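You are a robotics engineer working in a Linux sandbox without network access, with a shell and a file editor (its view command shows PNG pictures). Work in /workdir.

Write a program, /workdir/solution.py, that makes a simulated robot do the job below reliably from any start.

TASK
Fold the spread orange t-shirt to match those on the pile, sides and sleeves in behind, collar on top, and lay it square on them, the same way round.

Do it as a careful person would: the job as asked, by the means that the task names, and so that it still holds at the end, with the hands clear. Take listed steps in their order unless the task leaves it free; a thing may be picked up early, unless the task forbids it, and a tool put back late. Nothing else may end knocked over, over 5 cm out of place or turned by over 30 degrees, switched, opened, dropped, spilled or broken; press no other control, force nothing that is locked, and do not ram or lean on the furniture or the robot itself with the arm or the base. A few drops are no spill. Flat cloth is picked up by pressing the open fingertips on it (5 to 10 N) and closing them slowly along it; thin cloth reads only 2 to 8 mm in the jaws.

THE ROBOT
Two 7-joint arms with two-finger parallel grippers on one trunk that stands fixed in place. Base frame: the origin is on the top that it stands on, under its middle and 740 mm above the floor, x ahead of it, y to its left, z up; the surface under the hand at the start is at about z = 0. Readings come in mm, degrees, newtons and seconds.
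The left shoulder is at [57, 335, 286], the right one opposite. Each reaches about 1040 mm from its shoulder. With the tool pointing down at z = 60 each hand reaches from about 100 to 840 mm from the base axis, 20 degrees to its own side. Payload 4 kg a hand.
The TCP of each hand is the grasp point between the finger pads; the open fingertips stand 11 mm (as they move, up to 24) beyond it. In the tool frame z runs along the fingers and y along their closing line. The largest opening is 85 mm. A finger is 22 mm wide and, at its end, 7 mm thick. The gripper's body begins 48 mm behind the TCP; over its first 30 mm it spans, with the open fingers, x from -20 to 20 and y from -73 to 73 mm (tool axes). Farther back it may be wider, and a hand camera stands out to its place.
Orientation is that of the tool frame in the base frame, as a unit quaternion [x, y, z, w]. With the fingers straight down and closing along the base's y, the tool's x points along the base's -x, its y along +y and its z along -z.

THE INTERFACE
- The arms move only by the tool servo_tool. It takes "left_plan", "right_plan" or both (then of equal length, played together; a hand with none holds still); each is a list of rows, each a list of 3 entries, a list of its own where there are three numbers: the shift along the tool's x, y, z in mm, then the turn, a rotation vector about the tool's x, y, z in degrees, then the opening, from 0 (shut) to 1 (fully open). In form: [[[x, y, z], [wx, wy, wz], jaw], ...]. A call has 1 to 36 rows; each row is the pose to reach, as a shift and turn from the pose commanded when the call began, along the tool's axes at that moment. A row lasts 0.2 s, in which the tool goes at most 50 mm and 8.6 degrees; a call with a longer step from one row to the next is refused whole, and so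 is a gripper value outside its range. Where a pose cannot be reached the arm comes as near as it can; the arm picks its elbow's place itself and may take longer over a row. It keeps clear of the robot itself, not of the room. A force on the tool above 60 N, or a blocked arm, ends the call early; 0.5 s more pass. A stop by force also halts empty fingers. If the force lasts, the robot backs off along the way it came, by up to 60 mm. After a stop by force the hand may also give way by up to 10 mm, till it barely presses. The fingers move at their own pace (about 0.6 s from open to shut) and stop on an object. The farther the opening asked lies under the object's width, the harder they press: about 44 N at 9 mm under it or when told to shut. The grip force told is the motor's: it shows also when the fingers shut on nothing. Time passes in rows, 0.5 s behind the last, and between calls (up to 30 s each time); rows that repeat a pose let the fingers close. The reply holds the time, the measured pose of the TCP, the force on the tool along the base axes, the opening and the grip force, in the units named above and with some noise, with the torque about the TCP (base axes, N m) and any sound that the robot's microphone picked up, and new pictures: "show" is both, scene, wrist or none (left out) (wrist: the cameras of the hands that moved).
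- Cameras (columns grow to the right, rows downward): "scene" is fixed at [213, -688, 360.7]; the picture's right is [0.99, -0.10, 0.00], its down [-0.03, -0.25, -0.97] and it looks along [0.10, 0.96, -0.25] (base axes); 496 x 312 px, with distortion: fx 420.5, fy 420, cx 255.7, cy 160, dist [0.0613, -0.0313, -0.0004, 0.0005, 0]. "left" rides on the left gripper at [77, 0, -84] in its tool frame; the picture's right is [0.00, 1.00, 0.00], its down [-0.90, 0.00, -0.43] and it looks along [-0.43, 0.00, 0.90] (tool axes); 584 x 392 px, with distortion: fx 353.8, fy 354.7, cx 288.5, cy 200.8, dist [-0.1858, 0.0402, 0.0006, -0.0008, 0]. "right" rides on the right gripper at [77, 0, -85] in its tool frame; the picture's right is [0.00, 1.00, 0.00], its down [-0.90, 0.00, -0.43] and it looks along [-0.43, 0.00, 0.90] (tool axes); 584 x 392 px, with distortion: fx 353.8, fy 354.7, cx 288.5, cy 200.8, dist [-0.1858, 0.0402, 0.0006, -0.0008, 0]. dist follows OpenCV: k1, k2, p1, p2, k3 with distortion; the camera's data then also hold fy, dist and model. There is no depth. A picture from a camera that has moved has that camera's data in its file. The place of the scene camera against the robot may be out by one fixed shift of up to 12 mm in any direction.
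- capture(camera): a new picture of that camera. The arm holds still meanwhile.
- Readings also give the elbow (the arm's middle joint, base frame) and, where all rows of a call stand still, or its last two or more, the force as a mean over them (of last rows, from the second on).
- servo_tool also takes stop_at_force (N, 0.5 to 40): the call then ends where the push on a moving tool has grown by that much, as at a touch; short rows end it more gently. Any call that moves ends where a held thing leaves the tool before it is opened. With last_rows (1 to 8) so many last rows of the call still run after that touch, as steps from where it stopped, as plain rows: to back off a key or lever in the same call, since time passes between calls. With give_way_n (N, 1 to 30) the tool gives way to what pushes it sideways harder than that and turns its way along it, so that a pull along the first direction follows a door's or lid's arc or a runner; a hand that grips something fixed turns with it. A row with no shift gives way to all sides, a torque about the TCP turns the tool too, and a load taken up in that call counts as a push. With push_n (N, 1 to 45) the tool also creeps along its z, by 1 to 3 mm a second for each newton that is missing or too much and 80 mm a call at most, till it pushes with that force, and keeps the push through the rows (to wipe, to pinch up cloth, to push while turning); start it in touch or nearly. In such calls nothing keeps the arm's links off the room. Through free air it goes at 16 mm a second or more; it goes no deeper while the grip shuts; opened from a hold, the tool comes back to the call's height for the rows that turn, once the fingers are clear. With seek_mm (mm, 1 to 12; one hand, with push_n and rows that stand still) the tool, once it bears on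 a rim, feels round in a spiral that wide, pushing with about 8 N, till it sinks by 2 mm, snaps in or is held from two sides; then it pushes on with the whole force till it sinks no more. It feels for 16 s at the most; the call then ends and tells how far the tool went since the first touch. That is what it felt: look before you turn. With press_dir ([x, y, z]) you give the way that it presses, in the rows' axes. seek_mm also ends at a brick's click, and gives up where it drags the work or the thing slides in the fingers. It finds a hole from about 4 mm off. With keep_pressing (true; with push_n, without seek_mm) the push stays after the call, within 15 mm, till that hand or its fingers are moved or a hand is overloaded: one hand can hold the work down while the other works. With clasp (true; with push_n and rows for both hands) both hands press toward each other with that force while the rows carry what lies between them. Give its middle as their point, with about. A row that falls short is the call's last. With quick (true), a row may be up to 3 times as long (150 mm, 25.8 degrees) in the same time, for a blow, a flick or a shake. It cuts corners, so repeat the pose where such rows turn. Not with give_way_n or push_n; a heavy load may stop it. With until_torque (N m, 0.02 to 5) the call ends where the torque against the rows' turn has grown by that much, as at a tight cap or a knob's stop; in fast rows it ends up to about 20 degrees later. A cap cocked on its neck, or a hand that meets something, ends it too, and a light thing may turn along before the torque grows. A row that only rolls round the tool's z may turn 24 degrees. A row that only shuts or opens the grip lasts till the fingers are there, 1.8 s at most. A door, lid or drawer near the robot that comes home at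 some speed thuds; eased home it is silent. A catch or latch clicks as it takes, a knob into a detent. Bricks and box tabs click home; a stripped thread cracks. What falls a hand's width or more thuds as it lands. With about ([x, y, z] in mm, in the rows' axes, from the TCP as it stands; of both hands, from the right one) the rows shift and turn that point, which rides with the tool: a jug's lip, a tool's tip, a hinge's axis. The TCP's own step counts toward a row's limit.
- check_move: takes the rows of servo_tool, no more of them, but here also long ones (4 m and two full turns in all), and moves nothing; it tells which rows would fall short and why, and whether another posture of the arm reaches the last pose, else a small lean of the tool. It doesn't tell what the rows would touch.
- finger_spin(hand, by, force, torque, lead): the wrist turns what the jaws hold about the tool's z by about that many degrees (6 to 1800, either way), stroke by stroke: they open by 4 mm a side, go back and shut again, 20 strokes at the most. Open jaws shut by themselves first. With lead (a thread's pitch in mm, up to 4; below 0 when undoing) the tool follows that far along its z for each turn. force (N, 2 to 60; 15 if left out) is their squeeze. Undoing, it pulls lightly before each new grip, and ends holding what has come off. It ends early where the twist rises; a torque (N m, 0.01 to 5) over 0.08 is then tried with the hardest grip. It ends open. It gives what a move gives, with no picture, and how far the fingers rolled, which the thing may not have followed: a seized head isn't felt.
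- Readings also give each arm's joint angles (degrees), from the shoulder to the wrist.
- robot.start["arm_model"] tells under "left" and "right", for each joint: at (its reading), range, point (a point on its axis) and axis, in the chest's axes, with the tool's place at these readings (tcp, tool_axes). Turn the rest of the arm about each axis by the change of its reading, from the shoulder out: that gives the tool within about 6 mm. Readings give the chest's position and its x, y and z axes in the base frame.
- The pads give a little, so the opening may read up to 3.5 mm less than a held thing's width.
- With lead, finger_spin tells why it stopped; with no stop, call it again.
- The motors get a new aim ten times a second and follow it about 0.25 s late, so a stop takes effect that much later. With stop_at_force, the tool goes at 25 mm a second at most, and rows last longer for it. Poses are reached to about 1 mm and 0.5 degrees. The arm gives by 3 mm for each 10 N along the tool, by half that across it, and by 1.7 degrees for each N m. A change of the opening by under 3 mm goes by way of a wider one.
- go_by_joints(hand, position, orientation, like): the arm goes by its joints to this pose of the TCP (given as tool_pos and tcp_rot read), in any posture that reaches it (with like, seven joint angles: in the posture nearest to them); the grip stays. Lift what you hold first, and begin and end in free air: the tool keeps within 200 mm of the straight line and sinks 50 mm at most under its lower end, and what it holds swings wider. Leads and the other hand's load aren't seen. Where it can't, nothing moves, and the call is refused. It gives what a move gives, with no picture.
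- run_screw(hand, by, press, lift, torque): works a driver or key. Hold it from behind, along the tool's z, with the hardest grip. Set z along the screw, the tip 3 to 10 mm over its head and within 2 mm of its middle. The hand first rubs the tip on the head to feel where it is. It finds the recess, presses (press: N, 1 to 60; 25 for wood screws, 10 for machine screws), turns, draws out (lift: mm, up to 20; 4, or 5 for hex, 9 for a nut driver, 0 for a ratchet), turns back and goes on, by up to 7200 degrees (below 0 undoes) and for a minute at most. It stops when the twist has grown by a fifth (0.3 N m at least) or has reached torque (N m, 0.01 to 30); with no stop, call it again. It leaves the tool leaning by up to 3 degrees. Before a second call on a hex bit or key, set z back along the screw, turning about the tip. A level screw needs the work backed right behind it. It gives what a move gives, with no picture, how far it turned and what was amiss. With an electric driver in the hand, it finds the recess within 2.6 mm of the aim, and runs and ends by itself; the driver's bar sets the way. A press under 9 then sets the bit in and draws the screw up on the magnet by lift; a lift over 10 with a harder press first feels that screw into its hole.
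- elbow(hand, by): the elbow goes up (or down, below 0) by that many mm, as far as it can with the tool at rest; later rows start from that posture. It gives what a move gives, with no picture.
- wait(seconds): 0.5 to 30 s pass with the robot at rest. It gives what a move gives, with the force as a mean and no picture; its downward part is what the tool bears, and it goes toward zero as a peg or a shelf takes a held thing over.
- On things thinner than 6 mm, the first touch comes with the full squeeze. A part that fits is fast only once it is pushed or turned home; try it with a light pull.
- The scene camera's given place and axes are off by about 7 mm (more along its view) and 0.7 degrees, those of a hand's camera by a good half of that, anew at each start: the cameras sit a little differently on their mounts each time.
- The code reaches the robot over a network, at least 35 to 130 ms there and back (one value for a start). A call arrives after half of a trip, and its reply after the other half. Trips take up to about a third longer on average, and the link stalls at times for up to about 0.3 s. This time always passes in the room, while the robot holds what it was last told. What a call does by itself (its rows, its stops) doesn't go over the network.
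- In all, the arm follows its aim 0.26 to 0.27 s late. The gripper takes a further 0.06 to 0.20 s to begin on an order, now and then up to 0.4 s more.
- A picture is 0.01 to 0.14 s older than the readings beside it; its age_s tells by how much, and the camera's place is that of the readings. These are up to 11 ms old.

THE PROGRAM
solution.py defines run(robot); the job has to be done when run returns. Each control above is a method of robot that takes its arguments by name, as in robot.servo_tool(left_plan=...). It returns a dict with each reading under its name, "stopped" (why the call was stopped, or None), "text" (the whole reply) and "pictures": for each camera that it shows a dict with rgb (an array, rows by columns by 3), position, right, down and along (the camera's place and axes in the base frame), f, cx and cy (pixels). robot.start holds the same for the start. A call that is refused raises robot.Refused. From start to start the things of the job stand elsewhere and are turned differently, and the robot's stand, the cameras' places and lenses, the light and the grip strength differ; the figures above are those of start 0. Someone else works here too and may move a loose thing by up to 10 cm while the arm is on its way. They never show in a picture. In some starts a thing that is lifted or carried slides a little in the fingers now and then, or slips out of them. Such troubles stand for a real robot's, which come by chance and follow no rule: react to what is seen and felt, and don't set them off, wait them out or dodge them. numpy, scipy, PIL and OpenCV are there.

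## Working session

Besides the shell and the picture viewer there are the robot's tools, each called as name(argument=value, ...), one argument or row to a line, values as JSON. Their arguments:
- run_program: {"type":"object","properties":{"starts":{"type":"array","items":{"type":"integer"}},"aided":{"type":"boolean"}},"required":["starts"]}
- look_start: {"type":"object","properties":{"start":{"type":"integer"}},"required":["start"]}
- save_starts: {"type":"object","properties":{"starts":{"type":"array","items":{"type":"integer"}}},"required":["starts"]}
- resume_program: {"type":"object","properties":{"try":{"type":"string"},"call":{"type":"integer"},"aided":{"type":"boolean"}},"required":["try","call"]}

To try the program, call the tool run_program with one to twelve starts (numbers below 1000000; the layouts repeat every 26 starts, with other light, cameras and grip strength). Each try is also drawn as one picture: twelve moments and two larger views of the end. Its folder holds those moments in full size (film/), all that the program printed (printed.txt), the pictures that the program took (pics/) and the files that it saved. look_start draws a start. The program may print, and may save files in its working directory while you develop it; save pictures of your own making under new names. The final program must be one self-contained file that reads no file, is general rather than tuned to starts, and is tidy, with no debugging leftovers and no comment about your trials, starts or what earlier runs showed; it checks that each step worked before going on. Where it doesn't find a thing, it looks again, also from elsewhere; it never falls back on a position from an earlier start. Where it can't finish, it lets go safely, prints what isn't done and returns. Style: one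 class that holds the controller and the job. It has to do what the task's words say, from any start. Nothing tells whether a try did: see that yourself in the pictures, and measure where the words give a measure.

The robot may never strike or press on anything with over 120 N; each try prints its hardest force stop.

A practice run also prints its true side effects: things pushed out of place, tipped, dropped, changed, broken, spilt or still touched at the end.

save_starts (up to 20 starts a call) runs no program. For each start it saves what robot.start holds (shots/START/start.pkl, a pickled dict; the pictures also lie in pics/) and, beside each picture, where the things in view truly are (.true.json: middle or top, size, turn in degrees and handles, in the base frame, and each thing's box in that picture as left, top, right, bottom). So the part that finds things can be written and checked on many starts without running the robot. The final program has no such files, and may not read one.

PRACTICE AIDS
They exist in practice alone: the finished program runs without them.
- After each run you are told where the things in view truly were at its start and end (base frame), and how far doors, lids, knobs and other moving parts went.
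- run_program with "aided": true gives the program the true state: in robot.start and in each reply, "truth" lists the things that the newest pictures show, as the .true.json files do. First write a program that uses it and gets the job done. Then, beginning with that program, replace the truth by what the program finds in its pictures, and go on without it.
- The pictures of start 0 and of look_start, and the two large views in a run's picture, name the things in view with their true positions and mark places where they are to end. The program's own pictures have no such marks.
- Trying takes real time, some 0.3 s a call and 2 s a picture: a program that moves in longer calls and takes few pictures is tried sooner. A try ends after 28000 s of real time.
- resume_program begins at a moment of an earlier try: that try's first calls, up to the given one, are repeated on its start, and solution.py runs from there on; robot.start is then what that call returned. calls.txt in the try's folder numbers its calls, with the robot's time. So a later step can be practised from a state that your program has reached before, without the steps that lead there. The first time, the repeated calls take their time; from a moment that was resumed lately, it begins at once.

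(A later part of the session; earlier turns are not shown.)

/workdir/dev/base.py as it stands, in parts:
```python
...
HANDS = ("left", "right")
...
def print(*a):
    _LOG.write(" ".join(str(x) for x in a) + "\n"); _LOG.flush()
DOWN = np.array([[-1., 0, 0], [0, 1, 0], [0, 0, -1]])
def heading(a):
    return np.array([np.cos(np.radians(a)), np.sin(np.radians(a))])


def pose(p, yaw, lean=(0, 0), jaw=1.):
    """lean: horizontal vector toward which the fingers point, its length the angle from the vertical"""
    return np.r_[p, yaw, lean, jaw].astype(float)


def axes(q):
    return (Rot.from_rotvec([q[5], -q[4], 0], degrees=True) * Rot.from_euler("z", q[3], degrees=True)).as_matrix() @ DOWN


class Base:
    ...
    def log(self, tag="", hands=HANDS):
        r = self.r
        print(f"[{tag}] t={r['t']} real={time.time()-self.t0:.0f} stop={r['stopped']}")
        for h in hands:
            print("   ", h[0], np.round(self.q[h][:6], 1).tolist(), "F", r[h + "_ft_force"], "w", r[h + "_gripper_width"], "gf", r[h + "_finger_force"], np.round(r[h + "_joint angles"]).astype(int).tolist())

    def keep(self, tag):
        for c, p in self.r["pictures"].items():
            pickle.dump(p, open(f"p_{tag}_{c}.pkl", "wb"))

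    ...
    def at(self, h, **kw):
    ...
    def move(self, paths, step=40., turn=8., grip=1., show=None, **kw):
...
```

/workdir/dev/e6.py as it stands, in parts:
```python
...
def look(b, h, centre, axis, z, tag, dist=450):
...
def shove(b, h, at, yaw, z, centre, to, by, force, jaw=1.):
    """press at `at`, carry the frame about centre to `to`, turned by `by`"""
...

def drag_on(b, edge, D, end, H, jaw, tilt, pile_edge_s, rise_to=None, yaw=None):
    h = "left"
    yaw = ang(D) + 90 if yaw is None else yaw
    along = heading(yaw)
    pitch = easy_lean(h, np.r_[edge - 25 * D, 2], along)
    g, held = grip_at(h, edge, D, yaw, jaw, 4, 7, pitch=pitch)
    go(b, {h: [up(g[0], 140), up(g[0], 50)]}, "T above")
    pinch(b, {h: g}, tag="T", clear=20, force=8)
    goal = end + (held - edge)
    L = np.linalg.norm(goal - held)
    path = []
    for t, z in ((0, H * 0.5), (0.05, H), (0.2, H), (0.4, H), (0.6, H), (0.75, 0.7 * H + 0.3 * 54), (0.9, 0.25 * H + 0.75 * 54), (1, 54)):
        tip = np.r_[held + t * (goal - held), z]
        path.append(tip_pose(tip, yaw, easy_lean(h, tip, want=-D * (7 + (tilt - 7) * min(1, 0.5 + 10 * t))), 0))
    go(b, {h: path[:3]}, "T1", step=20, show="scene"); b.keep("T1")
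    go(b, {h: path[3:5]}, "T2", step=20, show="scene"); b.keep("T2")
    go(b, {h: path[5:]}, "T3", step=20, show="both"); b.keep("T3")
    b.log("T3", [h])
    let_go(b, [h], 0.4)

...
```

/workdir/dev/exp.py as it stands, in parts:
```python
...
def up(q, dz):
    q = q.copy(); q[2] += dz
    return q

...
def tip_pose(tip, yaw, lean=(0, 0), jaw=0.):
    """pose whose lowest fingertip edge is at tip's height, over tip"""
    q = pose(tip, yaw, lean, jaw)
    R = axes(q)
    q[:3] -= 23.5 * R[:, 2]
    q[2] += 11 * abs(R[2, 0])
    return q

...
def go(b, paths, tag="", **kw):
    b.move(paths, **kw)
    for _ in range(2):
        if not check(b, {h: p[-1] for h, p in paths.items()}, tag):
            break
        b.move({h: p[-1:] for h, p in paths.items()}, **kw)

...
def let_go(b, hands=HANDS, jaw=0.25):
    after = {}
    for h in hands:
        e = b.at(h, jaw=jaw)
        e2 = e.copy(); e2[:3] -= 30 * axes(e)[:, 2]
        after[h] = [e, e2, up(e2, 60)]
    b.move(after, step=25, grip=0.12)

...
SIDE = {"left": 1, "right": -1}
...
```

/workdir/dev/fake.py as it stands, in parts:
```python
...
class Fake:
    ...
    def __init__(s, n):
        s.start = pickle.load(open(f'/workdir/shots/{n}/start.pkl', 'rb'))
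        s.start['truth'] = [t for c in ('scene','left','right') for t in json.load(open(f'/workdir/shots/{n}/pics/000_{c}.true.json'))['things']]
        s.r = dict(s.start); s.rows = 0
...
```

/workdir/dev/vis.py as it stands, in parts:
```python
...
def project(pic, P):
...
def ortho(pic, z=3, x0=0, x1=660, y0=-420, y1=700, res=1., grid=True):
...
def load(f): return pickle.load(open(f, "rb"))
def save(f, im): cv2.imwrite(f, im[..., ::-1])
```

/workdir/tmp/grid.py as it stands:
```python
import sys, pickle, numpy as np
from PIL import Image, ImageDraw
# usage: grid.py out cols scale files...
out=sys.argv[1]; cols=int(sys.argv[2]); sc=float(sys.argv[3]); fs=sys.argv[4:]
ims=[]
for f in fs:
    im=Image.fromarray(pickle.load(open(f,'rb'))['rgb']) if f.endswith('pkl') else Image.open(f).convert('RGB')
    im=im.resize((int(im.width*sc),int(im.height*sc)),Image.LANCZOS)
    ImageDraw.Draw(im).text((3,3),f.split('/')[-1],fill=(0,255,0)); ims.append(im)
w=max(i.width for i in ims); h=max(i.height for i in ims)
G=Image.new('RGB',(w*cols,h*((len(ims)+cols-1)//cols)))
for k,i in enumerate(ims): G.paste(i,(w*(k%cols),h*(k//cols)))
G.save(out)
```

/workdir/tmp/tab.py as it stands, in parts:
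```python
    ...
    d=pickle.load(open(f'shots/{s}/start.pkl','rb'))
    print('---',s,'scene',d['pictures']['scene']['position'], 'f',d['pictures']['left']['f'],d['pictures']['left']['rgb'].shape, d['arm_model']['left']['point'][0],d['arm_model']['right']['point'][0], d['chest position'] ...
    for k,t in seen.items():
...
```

View /workdir/tmp/a.png

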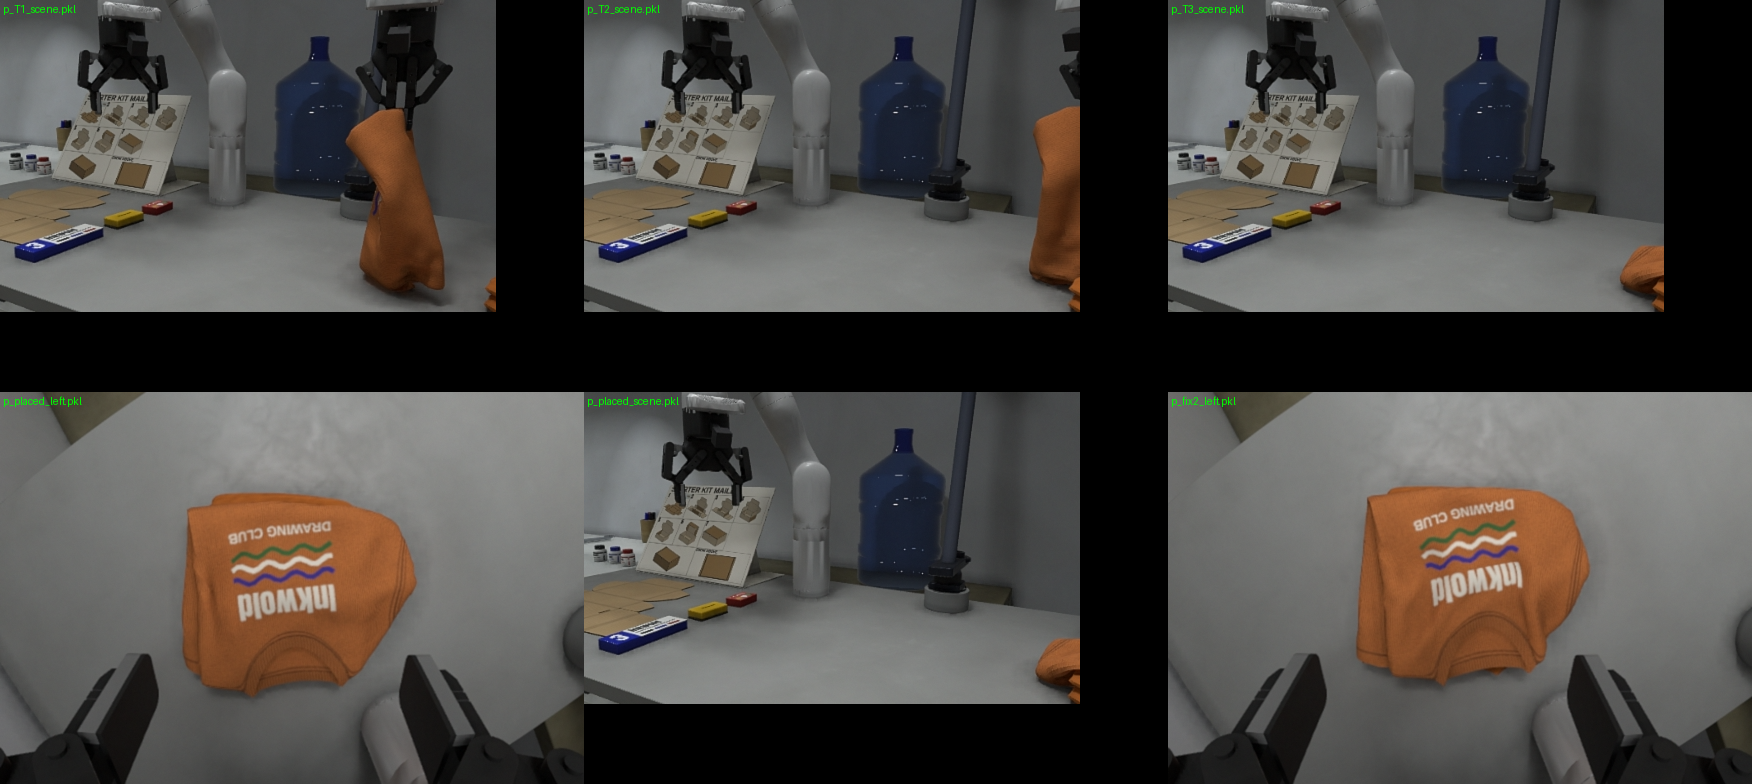

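```bash
cd /workdir; python3 - <<'E'
s=open('dev/e6.py').read()
open('dev/lib6.py','w').write(s[:s.index('def drag_on')])
E
cat > dev/lib7.py <<'E'

def held_pose(h, tip, axis, pitch, roll, jaw=0., cam_out=False):
    """closing line along axis; pitch: fingers point toward the cloth's middle; roll: fingers point along +axis"""
    s = SIDE[h]
    yaw = axis + s * (270 if cam_out else 90)
    U, V = np.r_[heading(axis), 0], np.r_[heading(axis + 90), 0]
    R = (Rot.from_rotvec(-roll * V, degrees=True) * Rot.from_rotvec(-s * pitch * U, degrees=True) * Rot.from_euler("z", yaw, degrees=True)).as_matrix() @ DOWN
    z = R[:, 2]
    n = np.hypot(z[0], z[1])
    lean = z[:2] / max(n, 1e-9) * np.degrees(np.arctan2(n, -z[2]))
    T = Rot.from_rotvec([lean[1], -lean[0], 0], degrees=True).as_matrix().T @ R @ DOWN
    yaw += (np.degrees(np.arctan2(T[1, 0], T[0, 0])) - yaw + 180) % 360 - 180
    return tip_pose(tip, yaw, lean, jaw)

def pinch1(b, h, g, force=8, tag="p", clear=20):
    go(b, {h: [up(g[0], clear)]}, tag + " near")
    d = (axes(b.q[h]).T @ [0, 0, -1.]).tolist()
    for _ in range(4):
        b.move({h: [b.q[h].copy()] * 6}, push_n=force, press_dir=d)
        if b.r[h + "_ft_force"][2] > 0.7 * force:
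            break
    b.log(tag + " press", [h])
    q = b.q[h].copy(); q[:2] += g[1][:2] - g[0][:2]; q[6] = 0.13
    b.move({h: [q]}, grip=0.06, push_n=force, press_dir=d)
    b.log(tag + " closing", [h])
    b.move({h: [b.at(h, jaw=0)]})
    b.log(tag + " shut", [h])

def fold_end_grips(b, c, a, l, half, jaw, pitch, tilt=7., outside=4.):
    U, V = heading(a), heading(a + 90)
    w = 85 * jaw
    grips, helds = {}, {}
    for h, s in SIDE.items():
        edge = c - l / 2 * U + s * half * V
        helds[h] = edge + (w - outside - 5.5) * U
        grips[h] = (held_pose(h, np.r_[edge + (w / 2 - outside) * U, 1], a, pitch[h], tilt, jaw, h == "left"), held_pose(h, np.r_[helds[h], 1], a, pitch[h], tilt, 0, h == "left"))
    go(b, {h: [up(g[0], 150), up(g[0], 50)] for h, g in grips.items()}, "F above")
    for h in ("left", "right"):
        pinch1(b, h, grips[h], tag="F")
    return helds

def pair(mid, z, a, half, pitch, roll):
    return {h: held_pose(h, np.r_[mid + s * half * heading(a + 90), z], a, pitch[h], roll[h], 0, h == "left") for h, s in SIDE.items()}

def go_pairs(b, ps, tag, **kw):
    go(b, {h: [p[h] for p in ps] for h in HANDS}, tag, **kw)
    b.keep(tag); b.log(tag)

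def carry2(b, mid, a, half, pitch, L, pc, pa, end_u, roll0, roll1, z_end=14., lead=20., pn=1.3, jaw=0.35):
    U, PU = heading(a), heading(pa)
    r0 = {"left": 0, "right": 0}
    ps = [pair(mid + U * L * 0.85 * t, 6 + (L + 20) * (1 - (1 - t) ** 1.4) ** (1 / 1.4), a, half, pitch, r0) for t in np.linspace(0, 1, 8)[1:]]
    go_pairs(b, ps, "hang", step=30, show="both")
    start = pc + (end_u - L - lead) * PU
    top = 42 + L + 25
    m0 = mid + U * L * 0.85
    ps = [pair(m0, top, a, half, pitch, r0), pair(pc, top, pa, half, pitch, {h: roll0[h] / 2 for h in HANDS}), pair(start, top, pa, half, pitch, roll0)]
    go_pairs(b, ps, "over", step=25, show="both")
    ps = [pair(start + (L + lead) * t * PU, 42 + z_end + (L - z_end) * (1 - t ** pn) ** (1 / pn), pa, half, pitch, {h: roll0[h] + t * (roll1[h] - roll0[h]) for h in HANDS}) for t in np.linspace(0, 1, 11)]
    go_pairs(b, ps[:6], "half", step=25, show="both")
    go_pairs(b, ps[6:], "laid", step=25, show="both")
    let_go(b, HANDS, jaw)
    b.move({"left": [b.at("left", d=[0, 40, 60])], "right": [b.at("right", d=[0, -200, 80])]})
    b.move({"right": [pose([420, -150, 250], -120)]})
E
cat > dev/e7.py <<'E'

def run(robot):
    b = Base(robot)
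    pc, pa = np.array([301., 366]), -31.
    c, a = np.array([336., 10]), 4.3
    to = np.array([430., 30])
    shove(b, "left", c, a + 45, 18, c, to, 185 - a, 5)
    c, a, l, w = look(b, "left", to, 0, 12, "turned")
    pitch = {"left": 0, "right": 40}
    go(b, {"left": [pose([400, 170, 250], 270)], "right": [pose([400, -150, 250], -90)]})
    helds = fold_end_grips(b, c, a, l, 74, 0.5, pitch)
    b.move({h: [b.at(h)] for h in HANDS}, show="both"); b.keep("grip")
    mid = (helds["left"] + helds["right"]) / 2
    carry2(b, mid, a, 74, pitch, 205, pc, pa, 95, {"left": -10, "right": -25}, {"left": -25, "right": -25})
    look(b, "left", pc, pa, 50, "placed", 400)
    print("real", time.time() - b.t0)
E
cat dev/base.py dev/exp.py dev/lib6.py dev/lib7.py dev/e7.py > solution.py
cat > dev/fk.py <<'E'
import os,sys,numpy as np
sys.path.insert(0,'/workdir/dev'); import fake
os.makedirs('/tmp/fake',exist_ok=True); src=open('/workdir/solution.py').read(); os.chdir('/tmp/fake')
for n in sys.argv[1:]:
    g={}; exec(src,g); g['box_in']=lambda p,c,a,z:(np.array(c,float),a,440 if z==5 else 225,190)
    F=fake.Fake(int(n)); st=F.servo_tool
    def sv(show=None,**kw):
        r=st(**kw); r['pictures']={'left':0,'right':0}; r['left_ft_force']=r['right_ft_force']=[0,0,20]; return r
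    F.servo_tool=sv; g['run'](F); print(n,F.r['t'],end='; ')
E
rm -f /tmp/fake/log.txt; python3 dev/fk.py 235; cut -c1-70 /tmp/fake/log.txt | tail -24
```

```text
235 57.6; [F closing] t=25.6 real=0 stop=None
    l [347.6, 104.0, 44.3, 270.0, 7.0, 0.0] F [0, 0, 20] w 11.05 gf 0.
[F shut] t=26.4 real=0 stop=None
    l [347.6, 104.0, 44.3, 270.0, 7.0, 0.0] F [0, 0, 20] w 3.0 gf 0.0 
[F press] t=29.0 real=0 stop=None
    r [332.6, -59.1, 45.9, -87.4, 5.8, 40.1] F [0, 0, 20] w 42.5 gf 0.
[F closing] t=31.0 real=0 stop=None
    r [348.3, -59.1, 45.9, -87.4, 5.8, 40.1] F [0, 0, 20] w 11.05 gf 0
[F shut] t=31.8 real=0 stop=None
    r [348.3, -59.1, 45.9, -87.4, 5.8, 40.1] F [0, 0, 20] w 3.0 gf 0.1
[hang] t=36.0 real=0 stop=None
    l [524.8, 104.0, 254.5, 270.0, -0.0, -0.0] F [0, 0, 20] w 3.0 gf 0
    r [524.8, -59.1, 256.1, -90.0, 0.0, 40.0] F [0, 0, 20] w 3.0 gf 0.
[over] t=41.8 real=0 stop=None
    l [231.2, 494.3, 295.1, 239.0, -8.6, 5.2] F [0, 0, 20] w 3.0 gf 0.
    r [150.2, 352.7, 294.7, -130.2, 3.4, 45.9] F [0, 0, 20] w 3.0 gf 0
[half] t=44.4 real=0 stop=None
    l [330.2, 434.8, 206.3, 239.0, -15.0, 9.0] F [0, 0, 20] w 3.0 gf 0
    r [246.6, 294.7, 206.6, -130.2, 3.4, 45.9] F [0, 0, 20] w 3.0 gf 0
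[laid] t=47.0 real=0 stop=None
    l [429.1, 375.4, 77.3, 239.0, -21.4, 12.9] F [0, 0, 20] w 3.0 gf 0
    r [343.1, 236.8, 78.7, -130.2, 3.4, 45.9] F [0, 0, 20] w 3.0 gf 0.
BOX placed [301. 366.] [-31. 225. 190.] [([328.0, -4.0, 2.0], [[213.0,
real 0.06379985809326172
```

resume_program(
  try="010_start235",
  call=37,
  aided=true,
)

```text
start 235: the program ran to its end; ended at 164 s after 34 calls; force stops 0; side effects: none; picture: runs/011_start235/film.png
truly, at the start (base frame, mm): orange t-shirt middle [328.0, -4.0, 2.0]; marker pack middle [470.0, -425.0, 10.0], turned -180.0 degrees; mini eraser middle [320.0, -425.0, 10.0], turned 176.0 degrees; folded orange t-shirt middle [301.0, 366.0, 31.0], turned 59.0 degrees; folded orange t-shirt middle [308.0, 368.0, 10.0], turned 56.0 degrees; brown mailer right inner wall middle [445.0, -521.0, 2.0], turned to 0.0 degrees (shut 90.0, open 0.0); brown mailer right wall top middle [445.0, -555.0, 2.0], turned to 0.0 degrees (shut 90.0, open 0.0); magnet pack middle [215.0, -425.0, 9.0], turned -177.0 degrees
truly, at the end (base frame, mm): orange t-shirt middle [317.0, 356.0, 54.0]; folded orange t-shirt middle [301.0, 366.0, 31.0], turned 59.0 degrees; folded orange t-shirt middle [308.0, 368.0, 10.0], turned 56.0 degrees; marker pack middle [470.0, -425.0, 10.0], turned -180.0 degrees; mini eraser middle [320.0, -425.0, 10.0], turned 176.0 degrees; magnet pack middle [215.0, -425.0, 9.0], turned -177.0 degrees; brown mailer right inner wall middle [445.0, -521.0, 2.0], turned to 0.0 degrees (shut 90.0, open 0.0)
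truly, parts that move: brown mailer right inner wall turns from 90 (shut) to 0 (open) degrees: 0 at the start, 0 to 0 on the way, 0 at the end; brown mailer right wall top turns from 90 (shut) to 0 (open) degrees: 0 at the start, 0 to 0 on the way, 0 at the end; brown mailer right lid wing turns from 90 (shut) to 0 (open) degrees: 0 at the start, 0 to 0 on the way, 0 at the end; brown mailer right back ear turns from 90 (shut) to 0 (open) degrees: 0 at the start, 0 to 0 on the way, 0 at the end; brown mailer right outer wall turns from 90 (shut) to 0 (open) degrees: 0 at the start, 0 to 0 on the way, 0 at the end; brown mailer right front ear turns from 90 (shut) to 0 (open) degrees: -0 at the start, -0 to -0 on the way, -0 at the end
```

```bash
cd /workdir; R=runs/011_start235; python3 tmp/grid.py tmp/a.png 4 0.8 $R/p_turned_left.pkl $R/p_{grip,hang}_scene.pkl $R/p_hang_right.pkl $R/p_over_{left,right}.pkl $R/p_half_{left,right}.pkl $R/p_laid_{left,right}.pkl $R/p_placed_{left,scene}.pkl; cut -c1-220 $R/log.txt;  cat $R/calls.txt | tr '\n' ';' | sed 's/ s servo_tool//g'
```

```text
[shove press] t=99.5 real=91 stop=None
    l [337.7, 11.4, 19.7, 49.3, -0.1, -0.3] F [0.9, -0.5, 4.1] w 85.1 gf 0.7 [12, 59, -60, 110, 66, 55, 25]
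[shove end] t=105.9 real=211 stop=None
    l [428.4, 27.9, 18.7, 229.7, -0.0, 0.1] F [0.1, 0.1, 3.3] w 85.8 gf 0.0 [28, 46, -17, 100, 20, 37, -106]
BOX turned [437.  36.] [ -3.3 229.  192.6] [([425.0, 33.0, 11.0], [[322.0, -57.0, 7.0], [531.0, -62.0, 10.0], [545.0, 116.0, 3.0], [332.0, 130.0, 24.0]], 38.0)]
[F press] t=121.4 real=292 stop=None
    l [342.5, 116.0, 25.8, 266.6, 7.4, -0.3] F [1.0, 0.4, 7.0] w 44.1 gf 1.3 [40, 34, -2, 130, 29, 12, -156]
[F closing] t=123.4 real=323 stop=None
    l [357.5, 114.5, 30.1, 266.4, 7.3, -0.6] F [-1.9, 1.0, 10.4] w 11.9 gf 4.3 [36, 34, -4, 128, 28, 14, -153]
[F shut] t=125.0 real=352 stop=None
    l [357.8, 114.0, 30.1, 266.6, 7.5, -0.4] F [-1.0, -0.5, 10.1] w 8.1 gf 20.8 [37, 34, -4, 127, 28, 14, -153]
[F press] t=130.2 real=450 stop=None
    r [334.7, -47.4, 27.5, -90.4, 8.6, 40.0] F [-0.7, -0.7, 6.8] w 42.7 gf 0.7 [6, 50, -19, 144, 36, -38, 41]
[F closing] t=132.8 real=508 stop=None
    r [351.0, -47.9, 30.4, -90.2, 8.3, 40.0] F [-0.3, 0.6, 7.9] w 9.0 gf 3.7 [2, 49, -21, 140, 39, -34, 38]
[F shut] t=134.3 real=541 stop=None
    r [351.5, -48.1, 30.6, -90.3, 8.2, 40.0] F [-1.1, -0.9, 7.9] w 6.2 gf 13.6 [2, 49, -21, 140, 39, -33, 38]
[hang] t=138.7 real=620 stop=None
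    l [535.3, 105.8, 249.2, 266.8, -0.5, 0.2] F [-0.5, 0.1, -1.1] w 7.4 gf 19.2 [12, 34, -24, 72, 13, 76, -122]
    r [525.6, -57.1, 250.7, -93.4, 2.0, 39.6] F [0.2, 0.1, -0.3] w 6.0 gf 12.4 [-32, 60, -88, 93, 39, 52, 34]
[over] t=144.5 real=697 stop=None
    l [230.2, 493.5, 293.9, 239.5, -8.5, 5.2] F [0.4, 0.1, 0.2] w 7.4 gf 18.4 [-40, -6, -7, 115, 9, 75, -29]
    r [150.6, 352.2, 296.4, -130.3, 3.7, 45.8] F [-0.5, -0.2, 1.1] w 5.2 gf 21.5 [59, 31, -33, 91, 44, 20, -68]
OFF half left 138 8 [330.0, 435.0, 206.0, 239.0, -15.0, 9.0, 0.0] [-39.7, -4.7, -6.6, 116.8, 8.9, 72.4, -28.7] None
OFF half right 140 0 [247.0, 295.0, 207.0, -130.0, 3.0, 46.0, 0.0] [59.6, 31.1, -32.7, 91.3, 43.8, 19.3, -68.2] None
['t: 145.3', 'right hand out of reach, approached as far as the arm can: row 1 (row 1: the arm would meet the other arm; short by 10.0 mm and 0.0 degrees)', "left joints allow a turn about the tool's z of: [200.0, 0.0]",
[half] t=147.2 real=735 stop=None
    l [328.8, 436.4, 205.9, 239.0, -14.9, 8.8] F [-0.6, -0.2, -0.1] w 6.5 gf 18.8 [-26, 16, -20, 113, 17, 67, -61]
    r [244.8, 294.7, 206.7, -130.4, 3.6, 45.9] F [0.5, 0.6, -0.9] w 5.2 gf 20.8 [49, 34, -27, 104, 48, 1, -64]
[laid] t=149.8 real=778 stop=None
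    l [429.6, 373.0, 77.1, 238.7, -21.5, 13.0] F [-0.2, -0.5, 1.2] w 6.5 gf 18.4 [-8, 44, -17, 98, 24, 66, -80]
    r [343.2, 237.8, 79.0, -130.1, 3.4, 46.1] F [0.4, 0.2, 1.1] w 5.2 gf 20.7 [43, 47, -14, 108, 50, -21, -53]
BOX placed [314. 366.] [-33.1 245.4 204.7] [([317.0, 356.0, 54.0], [[160.0, 336.0, 48.0], [343.0, 229.0, 65.0], [440.0, 374.0, 73.0], [270.0, 504.0, 39.0]], 84.0)]
real 826.5874598026276
1 4.8;2 5.8;3 9.1;4 9.9;5 11.5;6 13.1;7 18.7;8 22.9;9 25.5;10 27.5;11 30.2;12 32.9;13 33.7;14 35.3;15 36.9;16 42.5;17 46.7;18 49.2;19 51.8;20 52.6;21 54.3;22 55.0;23 58.2;24 60.4;25 61.2;26 62.8;27 64.6;28 70.2;29 75.9;30 78.1;31 80.3;32 81.1;33 83.3;34 84.2;35 86.6;36 87.4;37 89.9;38 94.6;39 96.2;40 97.9;41 99.5;42 104.5;43 105.9;44 107.4;45 108.2;46 110.2;47 111.0;48 114.1;49 117.0;50 117.8;51 119.6;52 121.4;53 123.4;54 125.0;55 126.6;56 128.4;57 130.2;58 132.8;59 134.3;60 135.1;61 138.7;62 144.5;63 145.3;64 147.2;65 149.8;66 153.8;67 156.7;68 158.6;69 159.4;70 162.7;71 163.5;
```

View /workdir/tmp/a.png

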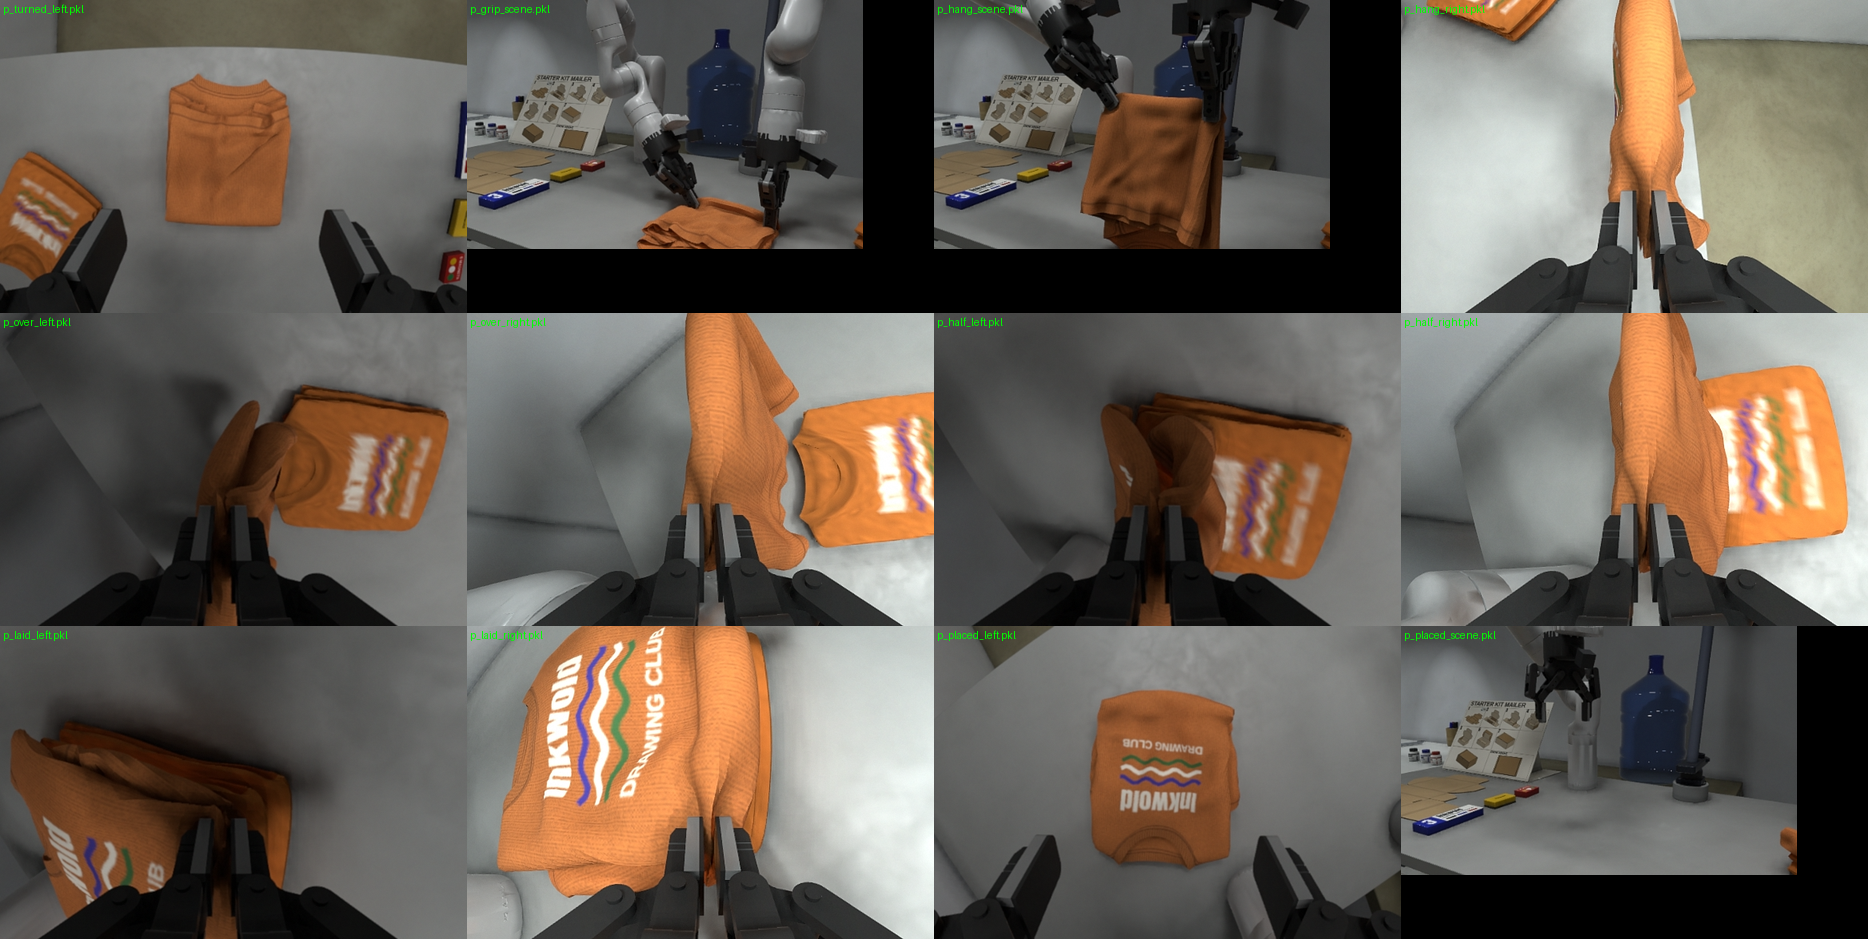

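```bash
cd /workdir; cat > tmp/fr.py <<'E'
import sys; sys.path.insert(0,'dev')
from vis import *
def frame(f,c,a,z,half=(150,130),res=0.6):
    pic=load(f) if isinstance(f,str) else f
    U=np.array([np.cos(np.radians(a)),np.sin(np.radians(a))]);V=np.array([-U[1],U[0]])
    u,v=np.meshgrid(np.arange(-half[0],half[0],res),np.arange(-half[1],half[1],res),indexing='ij')
    P=np.array(c)+u[...,None]*U+v[...,None]*V
    x,y,ok=project(pic,np.dstack([P,np.full_like(u,z)]))
    im=cv2.remap(pic['rgb'],x.astype(np.float32),y.astype(np.float32),cv2.INTER_CUBIC); im[~ok]=0
    p=lambda a,b:(int((b+half[1])/res),int((a+half[0])/res))
    cv2.rectangle(im,p(-114.5,-94.5),p(114.5,94.5),(0,255,255),1); cv2.circle(im,p(0,0),2,(0,255,255),-1)
    return im
if __name__=='__main__':
    save('tmp/a.png',np.hstack([frame('runs/010_start287/p_fix2_left.pkl',(290,364),-35,40),frame('runs/011_start235/p_placed_left.pkl',(301,366),-31,58),frame('runs/010_start235/p_bundle_left.pkl',(336,10),4.3,14),frame('runs/011_start235/p_turned_left.pkl',(437,36),176.7,14)]))
E
python3 tmp/fr.py; python3 -c "
from PIL import Image
im=Image.open('runs/011_start235/film.png'); print(im.size); im.crop((0,0,1280,1000)).save('tmp/b.png')"
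```

```text
(1280, 1000)
```

View /workdir/tmp/a.png

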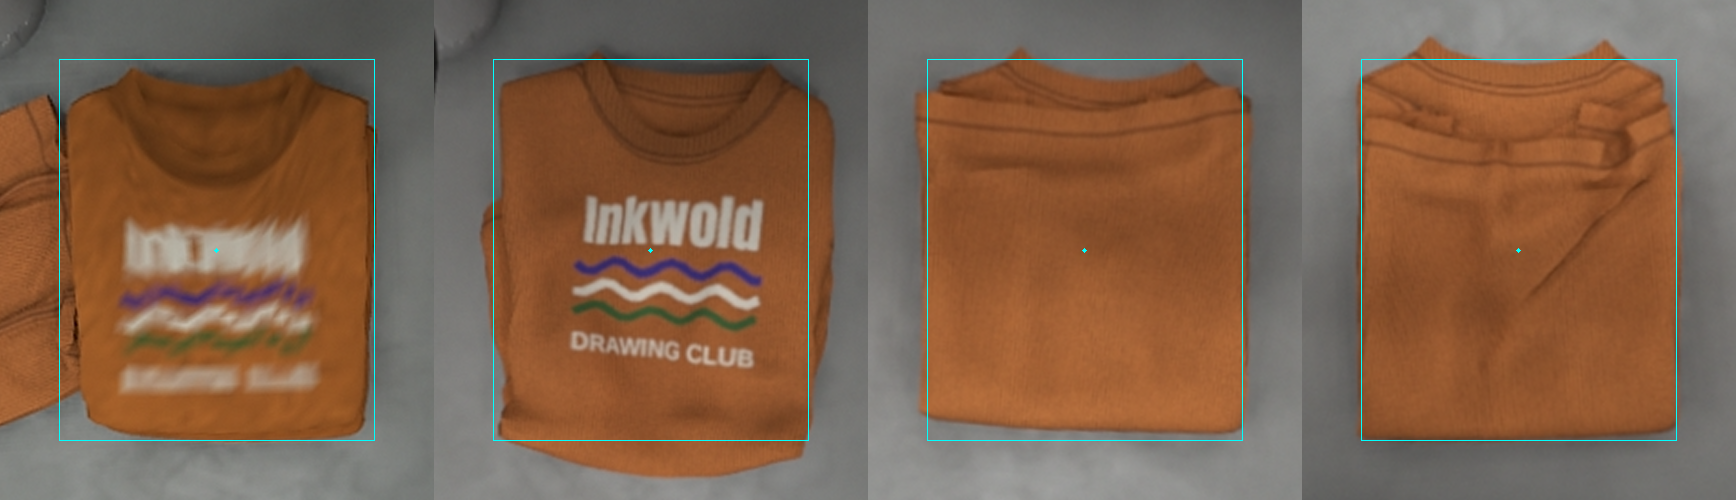

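```bash
cd /workdir; ls runs/011_start235/film runs/011_start235/pics | tr '\n' ' '; grep -A2 -E "^\[H " runs/010_start235/log.txt | cut -c1-150; python3 - <<'E'
from PIL import Image
Image.open('runs/011_start235/film.png').resize((1024,800)).save('tmp/b.png')
E
```

```text
runs/011_start235/film: 00_0s.png 01_19s.png 02_33s.png 03_54s.png 04_76s.png 05_87s.png 06_110s.png 07_117s.png 08_135s.png 09_145s.png 10_150s.png 11_164s.png  runs/011_start235/pics: 064_left.json 064_left.png 064_scene.json 064_scene.png 080_left.json 080_left.png 080_right.json 080_right.png 080_scene.json 080_scene.png 081_left.json 081_left.png 081_right.json 081_right.png 081_scene.json 081_scene.png 082_left.json 082_left.png 082_right.json 082_right.png 082_scene.json 082_scene.png 083_left.json 083_left.png 083_right.json 083_right.png 083_scene.json 083_scene.png 084_left.json 084_left.png 084_right.json 084_right.png 084_scene.json 084_scene.png 085_left.json 085_left.png 085_right.json 085_right.png 085_scene.json 085_scene.png 092_left.json 092_left.png 092_scene.json 092_scene.png [H press] t=61.2 real=915 stop=None
    l [551.1, 77.5, 28.1, 89.6, -0.5, -21.6] F [-0.7, 1.1, 6.2] w 38.4 gf 0.6 [-10, 59, -45, 92, 29, 36, 52]
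    r [547.0, -75.7, 28.1, -91.1, 0.3, 21.9] F [0.2, -2.2, 6.8] w 39.0 gf 1.1 [-15, 65, -57, 93, 47, 40, 36]
[H closing] t=63.0 real=958 stop=None
    l [538.9, 77.5, 29.5, 89.0, 0.1, -22.3] F [2.2, -0.7, 7.2] w 8.7 gf 0.3 [-10, 58, -45, 95, 29, 33, 51]
    r [534.9, -74.8, 29.6, -90.7, 0.6, 22.3] F [0.3, 0.8, 8.2] w 10.2 gf 0.5 [-15, 64, -57, 96, 48, 38, 35]
[H shut] t=64.7 real=1003 stop=None
    l [538.2, 77.4, 29.6, 88.8, 0.3, -22.0] F [1.2, -0.2, 7.9] w 3.5 gf 20.7 [-10, 58, -45, 95, 30, 33, 51]
    r [534.0, -74.6, 29.6, -90.7, 0.5, 22.3] F [0.6, -0.1, 7.2] w 4.6 gf 20.7 [-15, 63, -57, 96, 48, 38, 35]
[H end] t=70.4 real=1168 stop=None
    l [277.4, 82.9, 47.1, 89.4, -4.2, -18.3] F [-0.3, -0.3, 0.5] w 3.1 gf 21.3 [6, 37, -35, 136, 26, 6, 31]
    r [275.5, -73.0, 46.0, -90.6, -2.1, 16.0] F [0.3, 0.1, 0.0] w 4.6 gf 20.6 [11, 36, -35, 136, 51, 8, 0]
```

View /workdir/tmp/b.png

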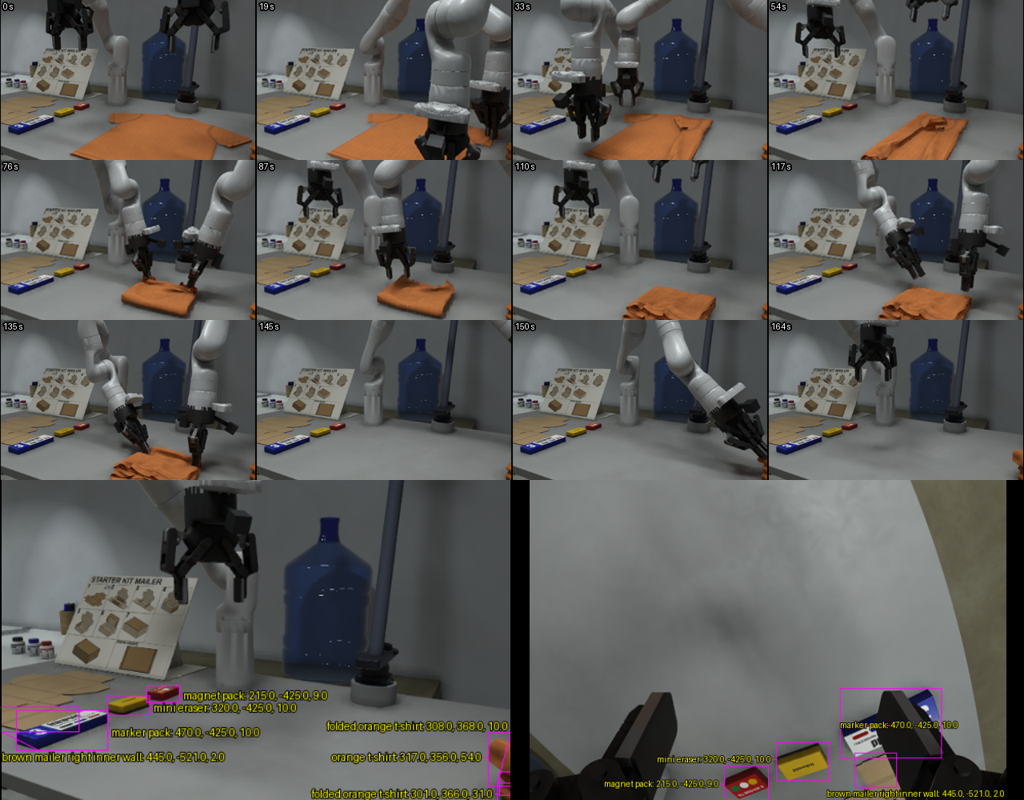

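```bash
cd /workdir; python3 - <<'E'
import pickle, numpy as np, sys, cv2
sys.path.insert(0,'dev'); from vis import *
s=pickle.load(open('shots/1/start.pkl','rb'))
m=s['arm_model']['left']
print(m if not isinstance(m,dict) else {k:(v if k!='joints' else [ (j['at'],j['range'],j['point']) for j in v]) for k,v in m.items()})
print({k:(v if k!='rgb' else v.shape) for k,v in s['pictures']['left'].items()})
ims=[]
for n in range(13):
    s=pickle.load(open(f'shots/{n}/start.pkl','rb'))
    a=[ortho(s['pictures'][c],0,-60,760,-700,900,5,grid=False) for c in ('scene','right','left')]
    im=a[0]
    for b in a[1:]: im=np.where(b.any(2,keepdims=True),b,im)
    im=np.ascontiguousarray(im); cv2.line(im,(0,133),(8,133),(0,255,255)); cv2.line(im,(100,133),(130,133),(0,255,255)); cv2.line(im,(200,133),(230,133),(0,255,255)); cv2.putText(im,str(n),(3,12),0,0.45,(0,255,0)); ims.append(im)
while len(ims)%5: ims.append(ims[0]*0)
save('tmp/a.png',np.vstack([np.hstack(ims[i:i+5]) for i in range(0,15,5)]))
E
```

```text
{'at': [-12.04, 33.95, -50.44, 83.66, 26.5, 74.8, 139.45], 'range': [[-175.0, 175.0], [-126.0, 126.0], [-175.0, 175.0], [2.0, 145.0], [-175.0, 175.0], [-117.0, 117.0], [-175.0, 175.0]], 'point': [[60.0, 330.0, -128.3], [58.9, 335.3, 0.0], [172.4, 366.0, 174.6], [284.2, 385.7, 351.8], [434.0, 250.2, 300.0], [511.6, 183.6, 272.2], [511.5, 183.5, 104.8]], 'axis': [[0.0, 0.0, -1.0], [-0.2087, 0.978, 0.0], [0.5461, 0.1165, 0.8296], [0.4926, 0.7563, -0.4305], [0.7337, -0.627, -0.2619], [0.6497, 0.7602, 0.0001], [0.0003, 0.0, -1.0]], 'slides': [False, False, False, False, False, False, False], 'tcp': [511.5, 183.5, -37.3], 'tool_axes': [[-1.0, -0.0005, -0.0003], [-0.0005, 1.0, 0.0], [0.0003, 0.0, -1.0]]}
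{'position': array([433.9, 184.4, 333.6]), 'right': array([-0.0012,  1.    , -0.0012]), 'down': array([0.9027, 0.0016, 0.4303]), 'along': array([ 4.303e-01, -7.000e-04, -9.027e-01]), 'f': 353.8, 'cx': 288.5, 'cy': 200.8, 'fy': 354.7, 'dist': array([-0.1858,  0.0402,  0.0006, -0.0008,  0.    ]), 'model': 'radial', 'age_s': 0.02, 'rgb': (392, 584, 3)}
```

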